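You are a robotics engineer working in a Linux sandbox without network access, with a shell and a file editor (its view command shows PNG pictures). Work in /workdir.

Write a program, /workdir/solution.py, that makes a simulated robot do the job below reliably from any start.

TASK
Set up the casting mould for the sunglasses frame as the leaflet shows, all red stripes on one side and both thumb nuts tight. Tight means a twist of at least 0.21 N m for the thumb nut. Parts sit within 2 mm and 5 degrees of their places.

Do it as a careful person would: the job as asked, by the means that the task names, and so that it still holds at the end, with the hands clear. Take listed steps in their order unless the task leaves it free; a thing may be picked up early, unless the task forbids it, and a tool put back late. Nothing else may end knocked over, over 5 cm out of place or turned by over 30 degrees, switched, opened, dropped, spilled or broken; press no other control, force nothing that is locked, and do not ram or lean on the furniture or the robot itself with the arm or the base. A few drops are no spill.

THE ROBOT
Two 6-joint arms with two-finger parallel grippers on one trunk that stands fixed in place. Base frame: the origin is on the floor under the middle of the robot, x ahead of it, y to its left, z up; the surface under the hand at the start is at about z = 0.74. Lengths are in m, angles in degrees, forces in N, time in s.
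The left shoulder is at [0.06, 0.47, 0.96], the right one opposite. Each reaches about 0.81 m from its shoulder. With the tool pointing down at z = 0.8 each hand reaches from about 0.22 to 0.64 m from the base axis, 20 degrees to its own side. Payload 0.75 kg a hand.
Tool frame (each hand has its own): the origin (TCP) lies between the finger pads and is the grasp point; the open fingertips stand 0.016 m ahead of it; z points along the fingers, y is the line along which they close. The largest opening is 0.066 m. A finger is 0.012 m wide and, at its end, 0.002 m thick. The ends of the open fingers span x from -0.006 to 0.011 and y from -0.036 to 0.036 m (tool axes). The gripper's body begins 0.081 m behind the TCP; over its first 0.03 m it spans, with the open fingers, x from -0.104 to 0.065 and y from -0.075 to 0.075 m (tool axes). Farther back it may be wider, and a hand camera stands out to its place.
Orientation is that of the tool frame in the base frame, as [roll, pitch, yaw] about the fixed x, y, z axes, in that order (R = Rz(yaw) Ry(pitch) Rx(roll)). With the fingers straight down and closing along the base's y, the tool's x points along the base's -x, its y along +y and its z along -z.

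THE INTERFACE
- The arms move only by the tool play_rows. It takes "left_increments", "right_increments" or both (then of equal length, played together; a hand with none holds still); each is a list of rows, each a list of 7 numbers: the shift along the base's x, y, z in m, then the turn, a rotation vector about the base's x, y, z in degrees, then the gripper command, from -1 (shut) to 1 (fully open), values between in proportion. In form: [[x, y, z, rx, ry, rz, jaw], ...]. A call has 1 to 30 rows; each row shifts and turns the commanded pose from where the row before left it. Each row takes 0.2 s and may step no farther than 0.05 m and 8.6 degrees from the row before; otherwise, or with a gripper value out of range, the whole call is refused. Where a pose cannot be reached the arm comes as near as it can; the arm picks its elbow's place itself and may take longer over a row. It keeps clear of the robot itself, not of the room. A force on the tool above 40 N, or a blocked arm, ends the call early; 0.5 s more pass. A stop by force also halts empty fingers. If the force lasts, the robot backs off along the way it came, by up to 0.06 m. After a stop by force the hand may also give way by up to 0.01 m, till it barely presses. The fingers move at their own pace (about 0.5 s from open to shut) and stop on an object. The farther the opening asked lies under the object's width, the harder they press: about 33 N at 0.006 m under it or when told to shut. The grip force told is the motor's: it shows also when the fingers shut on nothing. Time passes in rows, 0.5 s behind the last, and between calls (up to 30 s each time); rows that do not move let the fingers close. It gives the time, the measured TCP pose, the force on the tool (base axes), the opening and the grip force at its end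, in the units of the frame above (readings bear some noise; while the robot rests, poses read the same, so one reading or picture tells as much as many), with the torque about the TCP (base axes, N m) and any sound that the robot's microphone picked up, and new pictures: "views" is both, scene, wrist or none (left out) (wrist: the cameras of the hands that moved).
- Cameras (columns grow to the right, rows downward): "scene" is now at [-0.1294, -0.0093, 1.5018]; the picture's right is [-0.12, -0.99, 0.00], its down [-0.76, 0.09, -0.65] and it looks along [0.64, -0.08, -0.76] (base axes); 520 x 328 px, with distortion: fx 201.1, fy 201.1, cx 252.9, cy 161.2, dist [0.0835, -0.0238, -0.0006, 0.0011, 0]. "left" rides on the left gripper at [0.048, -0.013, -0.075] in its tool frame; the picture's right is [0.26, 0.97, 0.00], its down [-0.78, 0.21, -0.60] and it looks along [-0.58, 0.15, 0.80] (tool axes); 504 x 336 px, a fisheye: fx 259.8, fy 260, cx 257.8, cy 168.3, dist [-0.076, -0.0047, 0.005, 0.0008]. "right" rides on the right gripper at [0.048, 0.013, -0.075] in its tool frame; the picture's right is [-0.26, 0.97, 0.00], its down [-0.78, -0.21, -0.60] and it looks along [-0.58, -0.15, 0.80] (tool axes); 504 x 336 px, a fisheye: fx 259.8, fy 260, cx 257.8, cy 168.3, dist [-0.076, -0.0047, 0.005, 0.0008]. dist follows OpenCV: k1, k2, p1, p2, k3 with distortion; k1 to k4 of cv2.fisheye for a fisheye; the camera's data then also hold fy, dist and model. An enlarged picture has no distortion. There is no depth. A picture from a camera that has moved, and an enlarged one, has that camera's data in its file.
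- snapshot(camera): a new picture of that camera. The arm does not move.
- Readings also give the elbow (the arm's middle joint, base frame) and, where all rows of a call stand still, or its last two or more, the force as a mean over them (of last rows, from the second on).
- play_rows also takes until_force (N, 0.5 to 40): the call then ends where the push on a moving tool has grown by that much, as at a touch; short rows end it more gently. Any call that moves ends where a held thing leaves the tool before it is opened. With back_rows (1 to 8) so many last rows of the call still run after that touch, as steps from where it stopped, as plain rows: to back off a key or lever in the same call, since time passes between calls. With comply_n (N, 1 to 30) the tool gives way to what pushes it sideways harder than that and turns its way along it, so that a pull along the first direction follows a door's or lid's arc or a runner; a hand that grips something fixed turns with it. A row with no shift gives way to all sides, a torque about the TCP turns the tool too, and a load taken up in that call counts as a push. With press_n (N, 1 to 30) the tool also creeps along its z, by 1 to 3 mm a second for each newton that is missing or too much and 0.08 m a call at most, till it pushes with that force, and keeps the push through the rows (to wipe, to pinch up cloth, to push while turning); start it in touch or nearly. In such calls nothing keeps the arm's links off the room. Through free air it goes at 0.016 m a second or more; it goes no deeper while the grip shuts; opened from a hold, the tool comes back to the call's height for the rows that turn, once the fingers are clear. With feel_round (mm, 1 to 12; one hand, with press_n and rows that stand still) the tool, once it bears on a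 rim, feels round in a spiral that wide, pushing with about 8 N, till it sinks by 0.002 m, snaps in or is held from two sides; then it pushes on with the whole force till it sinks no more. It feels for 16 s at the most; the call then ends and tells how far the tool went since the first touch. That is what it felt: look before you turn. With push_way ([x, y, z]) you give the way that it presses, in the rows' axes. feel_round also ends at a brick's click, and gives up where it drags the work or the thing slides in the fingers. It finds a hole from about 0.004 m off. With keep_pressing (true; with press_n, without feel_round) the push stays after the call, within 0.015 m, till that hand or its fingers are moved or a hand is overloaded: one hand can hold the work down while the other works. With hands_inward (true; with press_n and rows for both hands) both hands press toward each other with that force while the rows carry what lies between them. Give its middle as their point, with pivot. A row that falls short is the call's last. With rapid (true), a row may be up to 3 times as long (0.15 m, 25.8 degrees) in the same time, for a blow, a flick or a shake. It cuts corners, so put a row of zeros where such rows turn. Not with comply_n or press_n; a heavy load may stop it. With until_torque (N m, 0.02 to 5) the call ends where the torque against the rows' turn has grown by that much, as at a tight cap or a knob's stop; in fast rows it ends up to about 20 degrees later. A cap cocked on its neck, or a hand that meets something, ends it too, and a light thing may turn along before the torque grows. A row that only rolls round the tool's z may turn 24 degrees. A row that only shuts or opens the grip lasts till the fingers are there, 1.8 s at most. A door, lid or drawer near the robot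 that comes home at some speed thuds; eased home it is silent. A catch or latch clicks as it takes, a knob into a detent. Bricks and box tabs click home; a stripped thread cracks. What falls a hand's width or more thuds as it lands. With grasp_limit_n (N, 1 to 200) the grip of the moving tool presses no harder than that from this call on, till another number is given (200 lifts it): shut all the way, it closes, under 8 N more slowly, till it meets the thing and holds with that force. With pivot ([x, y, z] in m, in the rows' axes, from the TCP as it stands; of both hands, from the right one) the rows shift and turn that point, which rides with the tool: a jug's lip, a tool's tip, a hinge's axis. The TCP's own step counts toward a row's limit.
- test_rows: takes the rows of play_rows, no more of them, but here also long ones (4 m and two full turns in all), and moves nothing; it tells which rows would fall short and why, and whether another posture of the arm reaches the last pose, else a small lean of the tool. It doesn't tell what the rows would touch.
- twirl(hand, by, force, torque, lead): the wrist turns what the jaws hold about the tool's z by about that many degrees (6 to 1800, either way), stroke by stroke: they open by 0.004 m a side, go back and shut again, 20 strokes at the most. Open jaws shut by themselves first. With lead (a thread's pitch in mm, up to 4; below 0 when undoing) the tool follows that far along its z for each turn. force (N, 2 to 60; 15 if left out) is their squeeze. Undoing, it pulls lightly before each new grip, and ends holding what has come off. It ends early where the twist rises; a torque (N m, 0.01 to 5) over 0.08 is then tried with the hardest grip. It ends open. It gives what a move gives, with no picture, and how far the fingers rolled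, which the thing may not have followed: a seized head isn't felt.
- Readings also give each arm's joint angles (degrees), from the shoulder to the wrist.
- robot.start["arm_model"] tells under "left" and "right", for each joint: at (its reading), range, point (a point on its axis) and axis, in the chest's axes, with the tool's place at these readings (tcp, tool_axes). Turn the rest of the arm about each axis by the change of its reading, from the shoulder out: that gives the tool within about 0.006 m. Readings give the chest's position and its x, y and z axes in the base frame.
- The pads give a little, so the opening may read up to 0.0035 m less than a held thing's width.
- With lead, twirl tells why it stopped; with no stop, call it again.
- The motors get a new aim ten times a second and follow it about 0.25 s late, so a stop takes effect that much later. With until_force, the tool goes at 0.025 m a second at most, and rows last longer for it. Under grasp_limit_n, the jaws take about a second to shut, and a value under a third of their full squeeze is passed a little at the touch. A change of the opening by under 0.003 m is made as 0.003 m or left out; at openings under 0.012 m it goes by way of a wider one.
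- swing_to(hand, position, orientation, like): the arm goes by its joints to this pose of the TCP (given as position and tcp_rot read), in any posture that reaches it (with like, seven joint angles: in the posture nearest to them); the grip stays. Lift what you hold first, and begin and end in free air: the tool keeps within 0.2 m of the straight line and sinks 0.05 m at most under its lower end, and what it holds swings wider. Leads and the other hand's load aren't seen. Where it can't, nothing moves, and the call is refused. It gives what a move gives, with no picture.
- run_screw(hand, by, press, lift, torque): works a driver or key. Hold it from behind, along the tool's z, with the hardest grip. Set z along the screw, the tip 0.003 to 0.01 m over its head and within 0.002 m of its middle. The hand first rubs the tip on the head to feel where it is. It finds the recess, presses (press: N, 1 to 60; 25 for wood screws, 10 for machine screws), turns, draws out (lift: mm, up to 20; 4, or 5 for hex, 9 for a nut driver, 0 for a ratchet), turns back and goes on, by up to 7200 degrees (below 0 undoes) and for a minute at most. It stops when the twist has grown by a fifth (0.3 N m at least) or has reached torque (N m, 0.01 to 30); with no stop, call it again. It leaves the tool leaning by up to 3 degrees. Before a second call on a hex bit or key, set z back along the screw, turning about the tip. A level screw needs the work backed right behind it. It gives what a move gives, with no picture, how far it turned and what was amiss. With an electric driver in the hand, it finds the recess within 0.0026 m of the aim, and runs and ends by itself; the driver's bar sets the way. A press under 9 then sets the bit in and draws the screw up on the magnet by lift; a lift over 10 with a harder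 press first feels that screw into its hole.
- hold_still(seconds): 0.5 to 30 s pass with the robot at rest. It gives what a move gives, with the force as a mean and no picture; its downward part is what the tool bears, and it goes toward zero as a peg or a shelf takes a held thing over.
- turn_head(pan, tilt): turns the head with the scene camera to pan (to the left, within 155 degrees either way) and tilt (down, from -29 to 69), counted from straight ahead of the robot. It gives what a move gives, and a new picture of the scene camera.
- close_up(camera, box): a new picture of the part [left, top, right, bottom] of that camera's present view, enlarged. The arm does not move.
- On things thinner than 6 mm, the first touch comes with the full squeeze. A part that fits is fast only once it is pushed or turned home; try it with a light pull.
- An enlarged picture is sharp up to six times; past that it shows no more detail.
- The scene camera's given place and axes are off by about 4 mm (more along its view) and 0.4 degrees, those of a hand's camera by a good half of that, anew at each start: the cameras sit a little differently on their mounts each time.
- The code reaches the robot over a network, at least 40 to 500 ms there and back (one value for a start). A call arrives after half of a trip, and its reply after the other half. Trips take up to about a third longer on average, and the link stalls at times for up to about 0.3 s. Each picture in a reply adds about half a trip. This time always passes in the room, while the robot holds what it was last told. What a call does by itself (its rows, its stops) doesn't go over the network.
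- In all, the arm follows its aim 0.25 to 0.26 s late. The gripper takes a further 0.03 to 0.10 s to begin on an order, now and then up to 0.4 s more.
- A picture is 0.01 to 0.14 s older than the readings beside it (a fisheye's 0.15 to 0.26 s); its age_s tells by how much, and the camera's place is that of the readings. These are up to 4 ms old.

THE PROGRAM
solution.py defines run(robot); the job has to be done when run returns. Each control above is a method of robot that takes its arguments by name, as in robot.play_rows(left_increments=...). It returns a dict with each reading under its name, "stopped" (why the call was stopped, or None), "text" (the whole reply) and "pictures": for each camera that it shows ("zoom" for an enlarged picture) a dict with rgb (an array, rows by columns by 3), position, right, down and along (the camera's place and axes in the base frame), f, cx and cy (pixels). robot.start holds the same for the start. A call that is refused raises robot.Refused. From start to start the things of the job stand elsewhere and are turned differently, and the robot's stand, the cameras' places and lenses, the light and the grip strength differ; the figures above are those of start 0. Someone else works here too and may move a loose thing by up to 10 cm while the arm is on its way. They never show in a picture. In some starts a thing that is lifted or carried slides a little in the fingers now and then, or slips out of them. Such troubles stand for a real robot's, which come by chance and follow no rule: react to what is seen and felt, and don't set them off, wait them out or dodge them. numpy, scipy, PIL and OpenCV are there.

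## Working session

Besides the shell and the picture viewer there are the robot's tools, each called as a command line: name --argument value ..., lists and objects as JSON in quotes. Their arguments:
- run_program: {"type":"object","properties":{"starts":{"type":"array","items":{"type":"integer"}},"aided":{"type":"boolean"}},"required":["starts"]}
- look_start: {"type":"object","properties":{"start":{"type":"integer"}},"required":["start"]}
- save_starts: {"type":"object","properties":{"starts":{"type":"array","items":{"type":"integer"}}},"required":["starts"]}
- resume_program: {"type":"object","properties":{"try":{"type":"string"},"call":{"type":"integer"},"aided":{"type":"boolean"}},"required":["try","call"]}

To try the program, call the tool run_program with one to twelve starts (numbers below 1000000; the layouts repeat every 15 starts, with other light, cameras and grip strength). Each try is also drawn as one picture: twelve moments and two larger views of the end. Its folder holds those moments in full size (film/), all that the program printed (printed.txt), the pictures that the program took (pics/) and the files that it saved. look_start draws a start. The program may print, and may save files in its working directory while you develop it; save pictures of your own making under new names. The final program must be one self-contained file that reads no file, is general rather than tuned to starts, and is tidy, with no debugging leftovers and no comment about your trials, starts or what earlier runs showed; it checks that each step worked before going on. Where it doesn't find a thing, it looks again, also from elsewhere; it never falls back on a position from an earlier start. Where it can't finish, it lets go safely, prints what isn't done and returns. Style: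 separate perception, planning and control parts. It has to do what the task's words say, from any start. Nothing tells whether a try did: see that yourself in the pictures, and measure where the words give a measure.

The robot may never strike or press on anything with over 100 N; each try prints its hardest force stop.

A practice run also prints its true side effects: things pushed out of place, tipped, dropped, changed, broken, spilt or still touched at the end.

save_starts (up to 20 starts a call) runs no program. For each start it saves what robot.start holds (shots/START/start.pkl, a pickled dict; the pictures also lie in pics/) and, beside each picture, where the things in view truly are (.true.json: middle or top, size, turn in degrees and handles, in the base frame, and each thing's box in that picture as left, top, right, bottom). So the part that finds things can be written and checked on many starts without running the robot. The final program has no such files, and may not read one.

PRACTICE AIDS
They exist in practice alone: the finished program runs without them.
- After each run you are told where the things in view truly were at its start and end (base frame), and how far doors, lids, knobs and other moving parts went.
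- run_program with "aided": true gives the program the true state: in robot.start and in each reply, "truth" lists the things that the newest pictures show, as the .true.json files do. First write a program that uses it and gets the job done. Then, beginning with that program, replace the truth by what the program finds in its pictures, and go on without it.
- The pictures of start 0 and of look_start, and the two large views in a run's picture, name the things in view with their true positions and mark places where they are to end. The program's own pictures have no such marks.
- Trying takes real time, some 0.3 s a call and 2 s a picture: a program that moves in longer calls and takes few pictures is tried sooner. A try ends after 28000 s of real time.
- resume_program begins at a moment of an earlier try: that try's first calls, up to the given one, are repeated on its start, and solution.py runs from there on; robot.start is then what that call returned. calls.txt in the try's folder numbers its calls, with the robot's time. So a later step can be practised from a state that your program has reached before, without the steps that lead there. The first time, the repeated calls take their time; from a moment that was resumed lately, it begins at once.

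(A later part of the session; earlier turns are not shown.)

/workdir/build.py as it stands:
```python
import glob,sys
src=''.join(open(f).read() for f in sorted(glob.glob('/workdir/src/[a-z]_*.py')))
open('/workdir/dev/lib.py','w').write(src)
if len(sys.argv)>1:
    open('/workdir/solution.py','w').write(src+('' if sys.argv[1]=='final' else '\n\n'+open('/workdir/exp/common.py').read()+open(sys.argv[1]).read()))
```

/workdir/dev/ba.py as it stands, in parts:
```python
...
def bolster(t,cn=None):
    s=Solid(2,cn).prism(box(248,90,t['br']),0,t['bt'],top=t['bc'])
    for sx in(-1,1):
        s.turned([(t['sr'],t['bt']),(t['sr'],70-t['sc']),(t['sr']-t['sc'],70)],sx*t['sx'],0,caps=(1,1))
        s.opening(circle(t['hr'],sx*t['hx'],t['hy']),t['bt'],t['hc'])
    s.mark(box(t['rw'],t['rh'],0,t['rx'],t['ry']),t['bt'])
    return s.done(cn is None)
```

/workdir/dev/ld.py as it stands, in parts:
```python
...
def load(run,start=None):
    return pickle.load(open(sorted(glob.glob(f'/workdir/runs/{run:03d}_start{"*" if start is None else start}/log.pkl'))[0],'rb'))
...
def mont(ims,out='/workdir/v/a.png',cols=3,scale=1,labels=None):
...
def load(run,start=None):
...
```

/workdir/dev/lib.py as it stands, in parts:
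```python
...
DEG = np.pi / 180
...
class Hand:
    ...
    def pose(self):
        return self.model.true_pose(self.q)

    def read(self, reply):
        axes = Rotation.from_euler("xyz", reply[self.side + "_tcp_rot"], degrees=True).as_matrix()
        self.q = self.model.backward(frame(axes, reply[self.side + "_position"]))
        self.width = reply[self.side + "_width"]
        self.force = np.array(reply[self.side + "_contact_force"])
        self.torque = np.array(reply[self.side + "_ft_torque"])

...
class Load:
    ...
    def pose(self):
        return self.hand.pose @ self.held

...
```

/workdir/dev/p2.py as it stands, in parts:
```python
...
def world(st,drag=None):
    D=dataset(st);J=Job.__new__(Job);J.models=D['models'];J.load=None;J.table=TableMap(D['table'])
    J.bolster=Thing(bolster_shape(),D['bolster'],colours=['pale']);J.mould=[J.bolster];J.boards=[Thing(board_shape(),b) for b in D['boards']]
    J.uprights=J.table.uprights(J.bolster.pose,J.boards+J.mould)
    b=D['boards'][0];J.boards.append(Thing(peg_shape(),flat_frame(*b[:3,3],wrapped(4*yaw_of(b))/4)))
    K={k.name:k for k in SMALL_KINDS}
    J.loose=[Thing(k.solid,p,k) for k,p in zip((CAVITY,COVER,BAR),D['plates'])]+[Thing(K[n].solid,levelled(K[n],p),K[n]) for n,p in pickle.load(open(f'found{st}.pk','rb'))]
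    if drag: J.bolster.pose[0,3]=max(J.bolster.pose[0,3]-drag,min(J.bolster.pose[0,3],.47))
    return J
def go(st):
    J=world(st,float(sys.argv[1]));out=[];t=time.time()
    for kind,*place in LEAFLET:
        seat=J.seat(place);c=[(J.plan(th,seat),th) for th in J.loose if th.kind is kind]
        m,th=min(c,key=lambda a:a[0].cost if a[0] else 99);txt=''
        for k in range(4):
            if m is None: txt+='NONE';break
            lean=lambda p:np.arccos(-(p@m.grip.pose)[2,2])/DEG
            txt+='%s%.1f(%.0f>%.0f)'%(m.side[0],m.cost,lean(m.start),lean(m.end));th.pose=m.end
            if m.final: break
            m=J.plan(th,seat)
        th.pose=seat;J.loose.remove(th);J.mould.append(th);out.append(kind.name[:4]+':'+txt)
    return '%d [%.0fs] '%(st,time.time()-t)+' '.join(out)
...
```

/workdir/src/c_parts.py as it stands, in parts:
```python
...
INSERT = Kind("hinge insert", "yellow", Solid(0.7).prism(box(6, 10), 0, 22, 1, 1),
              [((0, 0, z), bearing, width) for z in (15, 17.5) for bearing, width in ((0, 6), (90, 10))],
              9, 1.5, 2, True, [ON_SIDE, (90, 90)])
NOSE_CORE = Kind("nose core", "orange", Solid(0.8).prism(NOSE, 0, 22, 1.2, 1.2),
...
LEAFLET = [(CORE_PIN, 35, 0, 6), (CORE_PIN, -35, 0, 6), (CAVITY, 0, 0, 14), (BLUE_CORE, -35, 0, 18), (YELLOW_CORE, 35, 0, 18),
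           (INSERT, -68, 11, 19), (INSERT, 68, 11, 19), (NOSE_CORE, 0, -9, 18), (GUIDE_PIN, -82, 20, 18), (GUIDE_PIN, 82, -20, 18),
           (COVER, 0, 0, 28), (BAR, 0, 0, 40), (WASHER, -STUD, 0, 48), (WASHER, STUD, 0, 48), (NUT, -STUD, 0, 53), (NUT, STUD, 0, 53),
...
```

View /workdir/v/a.png

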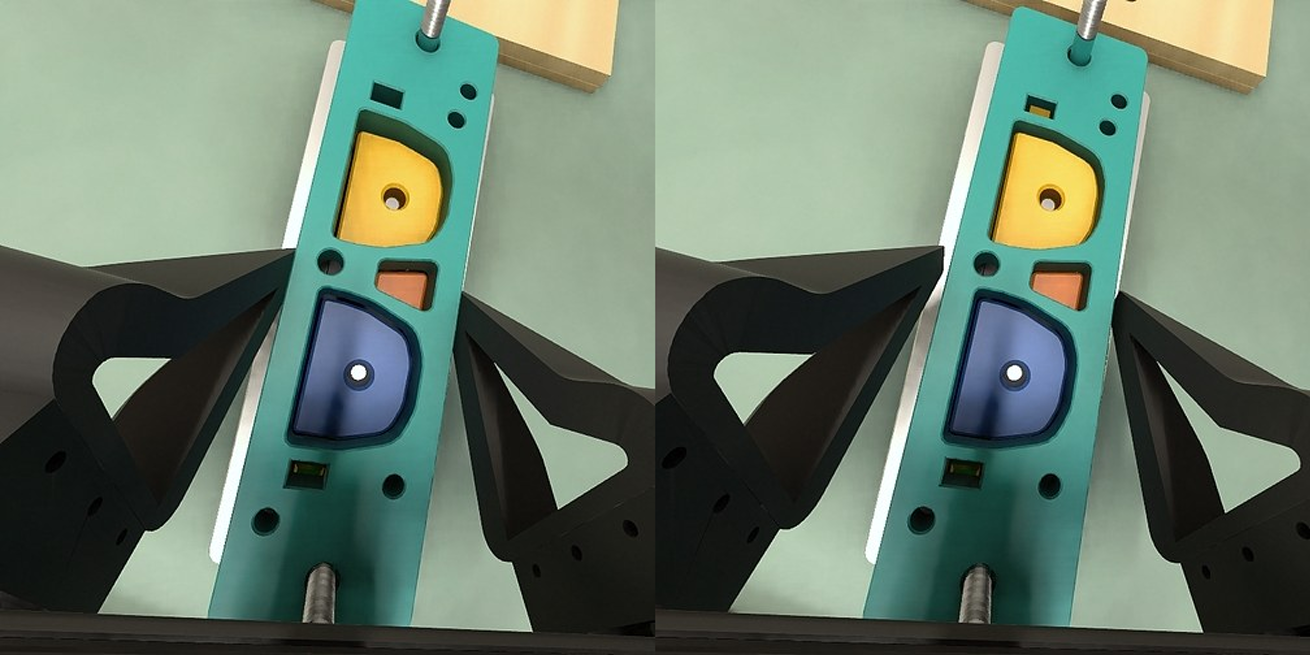

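```bash
cd /workdir/dev; python3 -c "
from ld import *
L=load(15,0)
z=lambda n:L[n]['r']['pictures']['zoom']['rgb']
g=lambda p:cv2.imread(glob.glob(p)[0])[...,::-1]
mont([z(284),z(296),g('../runs/015_start0/dbg_0296*'),z(312),z(324),z(212)],cols=3,scale=.95)"
```

```text
(no output)
```

View /workdir/v/a.png

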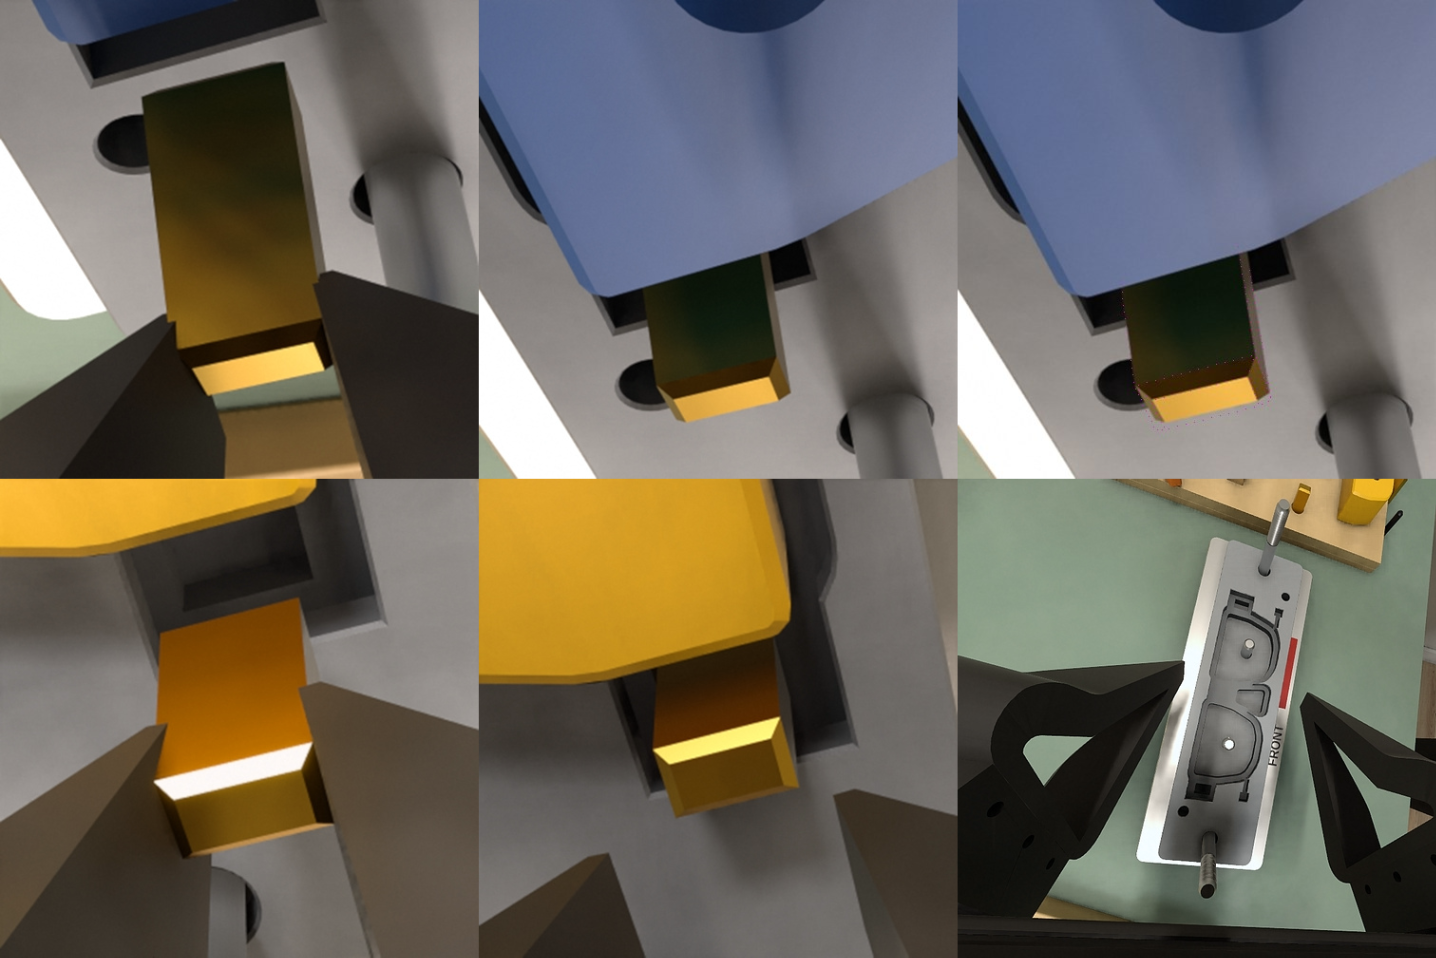

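```bash
cd /workdir
sed -i 's/(INSERT, -68, 11, 19), (INSERT, 68, 11, 19)/(INSERT, -68, 11, 18), (INSERT, 68, 11, 18)/; s/              9, 1.5, 2, True, \[ON_SIDE, (90, 90)\])/              10, 1.5, 2, True, [ON_SIDE, (90, 90)])/' src/c_parts.py && python3 build.py && cd dev && python3 - <<'EOF'
s=open('p2.py').read()
s=s.replace("J.bolster.pose[0,3]=max(J.bolster.pose[0,3]-drag,min(J.bolster.pose[0,3],.47))","J.bolster.pose[0,3]=max(drag,J.bolster.pose[0,3]-.16)")
s=s.replace("lean=lambda p:np.arccos(-(p@m.grip.pose)[2,2])/DEG","lean=lambda p:np.arccos(np.clip(-(p@m.grip.pose)[2,2],-1,1))/DEG*np.sign((p@m.grip.pose)[2,0]+1e-9)")
s=s.replace("txt+='%s%.1f(%.0f>%.0f)'%(m.side[0],m.cost,lean(m.start),lean(m.end))","txt+='%s%.1f(%s%.0f)'%(m.side[0],m.cost,'' if abs(lean(m.start)-lean(m.end))<2 else '%.0f>'%lean(m.start),lean(m.end))").replace("kind.name[:4]","kind.name[:3]")
open('p2.py','w').write(s)
EOF
for x in 0.40 0.35; do python3 p2.py $x 0 1 2 3 5 6 11 14; done; python3 -c "
from p2 import *
for st in(0,1,3,11):
    J=world(st);T=J.table;b=J.bolster.pose[:2,3];print(st,b,T.places[T.top&(abs(T.places[...,1]-b[1])<.1)][:,0].min())"
```

```text
0 [1s] cor:r0.6(0) cor:r0.6(-10) cav:l0.7(15) blu:r0.6(-5) yel:r0.6(0) hin:r1.0(-15) hin:r0.7(0) nos:r0.6(-5) gui:r0.8(-20) gui:r0.6(0) cov:l0.7(15) cla:l1.5(14) was:r0.7(-20) was:r0.6(0) thu:r0.7(20) thu:r0.6(0) fun:r0.6(0) ris:r0.6(10) ris:r0.7(-15)
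1 [16s] cor:r0.9(-19>25) cor:r1.0(22>-25) cav:l1.1(30) blu:r0.6(0) yel:r0.6(0) hin:r0.7(0) hin:r3.4(0)r2.3(30>-60)r0.7(0) nos:r0.6(0) gui:r0.7(5) gui:r0.6(0) cov:l1.0(30) cla:l0.9(30) was:r0.6(5) was:r0.6(0) thu:r0.6(-10) thu:r0.6(0) fun:r0.6(0) ris:r0.6(0) ris:r0.6(0)
2 [2s] cor:r0.6(0) cor:r0.6(-5) cav:l0.7(15) blu:r0.6(-5) yel:r0.6(0) hin:r1.0(-15) hin:r0.7(5) nos:r0.6(0) gui:r0.8(-20) gui:r0.7(10) cov:l0.7(15) cla:l0.7(15) was:r0.7(20) was:r0.6(0) thu:r0.7(20) thu:r0.6(0) fun:r0.6(0) ris:r0.6(-10) ris:r2.3(0)r1.2(40>-50)
3 [1s] cor:r0.6(-5) cor:r1.3(-35) cav:l1.2(35) blu:r0.7(20) yel:r0.6(-5) hin:r1.6(-30) hin:r0.7(0) nos:r0.7(-10) gui:r1.0(-35) gui:r0.7(-10) cov:l1.1(35) cla:l3.4(25) was:r0.9(-30) was:r0.6(0) thu:r0.9(-30) thu:r0.6(0) fun:r0.7(-15) ris:r0.7(-20) ris:r1.2(-40)
5 [2s] cor:r0.6(0) cor:r0.6(-5) cav:l0.7(15) blu:r1.0(10>20) yel:r0.6(0) hin:r1.0(-15) hin:r0.7(5) nos:r4.0(42>-50)r0.7(5) gui:r0.8(20) gui:r0.6(0) cov:l0.7(15) cla:l0.8(15) was:r0.7(-20) was:r0.6(0) thu:r0.7(-20) thu:r1.3(-9>-60) fun:r0.7(-15) ris:r0.6(-10) ris:r0.6(0)
6 [2s] cor:r0.6(0) cor:r1.0(28>-20) cav:l1.9(25) blu:r0.6(0) yel:r0.6(0) hin:r0.7(-5) hin:r0.7(0) nos:r0.6(0) gui:r0.7(5) gui:r0.6(0) cov:l1.2(30) cla:l1.0(30) was:r0.6(-10) was:r0.6(0) thu:r0.6(10) thu:r0.9(9>-40) fun:r2.1(-10)l1.0(35>-35) ris:r0.6(0) ris:r2.5(23>-10)r1.2(45>-45)
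11 [2s] cor:r0.6(0) cor:r0.6(0) cav:l1.2(35) blu:r0.6(0) yel:r0.6(0) hin:r0.9(5) hin:r0.8(0) nos:r2.7(-50>40)r0.6(-5) gui:r0.7(10) gui:r0.6(-5) cov:l1.2(35) cla:l3.8(-28) was:r0.6(-10) was:r0.6(0) thu:r0.6(-10) thu:r0.7(-20) fun:r0.7(-20) ris:r0.6(5) ris:r2.9(-33>60)
14 [1s] cor:r0.6(0) cor:r0.6(5) cav:l0.8(15) blu:r0.6(5) yel:r0.6(0) hin:r1.0(-15) hin:r0.7(0) nos:r0.6(0) gui:r0.8(-7>-25) gui:r0.6(0) cov:l0.7(15) cla:l0.7(15) was:r0.7(-20) was:r0.6(0) thu:r0.7(4>-20) thu:r0.6(0) fun:r0.6(0) ris:r0.6(-10) ris:r1.7(-30>60)
0 [1s] cor:r0.6(0) cor:r0.6(-10) cav:l0.7(10) blu:r0.6(0) yel:r0.6(0) hin:r0.9(-10) hin:r0.7(0) nos:r0.6(-5) gui:r0.7(-15) gui:r0.6(0) cov:l0.7(10) cla:l1.5(-11) was:r0.7(15) was:r0.6(0) thu:r0.7(-15) thu:r0.6(0) fun:r0.6(0) ris:r0.6(5) ris:r0.7(-15)
1 [14s] cor:r0.9(-14>30) cor:r0.9(22>-25) cav:l0.8(20) blu:r0.6(0) yel:r0.6(0) hin:r0.7(0) hin:r3.7(40>-50)r0.7(0) nos:r0.6(0) gui:r0.7(5) gui:r0.6(0) cov:l0.8(20) cla:l0.8(20) was:r0.6(0) was:r0.6(0) thu:r0.6(0) thu:r0.6(0) fun:r0.6(0) ris:r0.6(0) ris:r0.6(0)
2 [2s] cor:r0.6(0) cor:r0.6(0) cav:l0.6(-10) blu:r0.6(0) yel:r0.6(0) hin:r0.7(-5) hin:r0.7(5) nos:r0.6(0) gui:r0.7(-15) gui:r0.7(10) cov:l0.6(-10) cla:l0.6(-10) was:r0.6(10) was:r0.6(0) thu:r0.6(10) thu:r0.6(0) fun:r0.6(0) ris:r0.6(-5) ris:r2.4(0)r1.3(35>-55)
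3 [1s] cor:r0.6(-5) cor:r1.3(-35) cav:l1.2(35) blu:r0.7(20) yel:r0.6(-5) hin:r1.6(-30) hin:r0.7(0) nos:r0.7(-10) gui:r1.0(-35) gui:r0.7(-10) cov:l1.1(35) cla:l3.4(25) was:r0.9(-30) was:r0.6(0) thu:r0.9(-30) thu:r0.6(0) fun:r0.7(-15) ris:r0.7(-20) ris:r1.2(-40)
5 [2s] cor:r0.6(0) cor:r0.6(0) cav:l0.7(-10) blu:r1.0(10>20) yel:r0.6(0) hin:r0.9(-10) hin:r0.7(5) nos:r3.5(42>-50)r0.6(0) gui:r0.7(-15) gui:r0.6(0) cov:l0.7(-10) cla:l0.8(-15) was:r0.7(-15) was:r0.6(0) thu:r0.7(-15) thu:r1.2(-9>-60) fun:r0.7(-15) ris:r0.6(5) ris:r0.6(5)
6 [3s] cor:r0.6(0) cor:r1.0(24>-25) cav:l1.1(20) blu:r0.6(0) yel:r0.6(0) hin:r0.7(0) hin:r0.7(0) nos:r0.6(0) gui:r0.7(5) gui:r0.6(0) cov:l0.8(20) cla:l0.8(20) was:r0.6(0) was:r0.6(0) thu:r0.6(0) thu:r0.9(9>-40) fun:r2.2(-10)r1.0(-40>30) ris:r0.6(0) ris:r2.5(-14>20)r1.3(35>-55)
11 [3s] cor:r0.6(0) cor:r0.6(0) cav:l1.2(35) blu:r0.6(0) yel:r0.6(0) hin:r0.9(5) hin:r0.8(0) nos:r2.7(-50>40)r0.6(-5) gui:r0.7(10) gui:r0.6(-5) cov:l1.2(35) cla:l3.8(-28) was:r0.6(-10) was:r0.6(0) thu:r0.6(-10) thu:r0.7(-20) fun:r0.7(-20) ris:r0.6(5) ris:r2.9(-33>60)
14 [1s] cor:r0.6(0) cor:r0.6(0) cav:l0.7(-10) blu:r0.6(0) yel:r0.6(0) hin:r0.8(-5) hin:r0.7(0) nos:r0.6(0) gui:r0.7(4>-15) gui:r0.6(0) cov:l0.6(-10) cla:l0.6(-10) was:r0.7(-10) was:r0.6(0) thu:r0.7(8>-15) thu:r0.6(0) fun:r0.6(0) ris:r0.6(-5) ris:r1.6(-30>60)
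0 [ 0.53  -0.045] 0.3025
1 [ 0.484 -0.095] 0.2575
3 [ 0.629 -0.042] 0.40249999999999997
11 [ 0.576 -0.094] 0.34750000000000003
```

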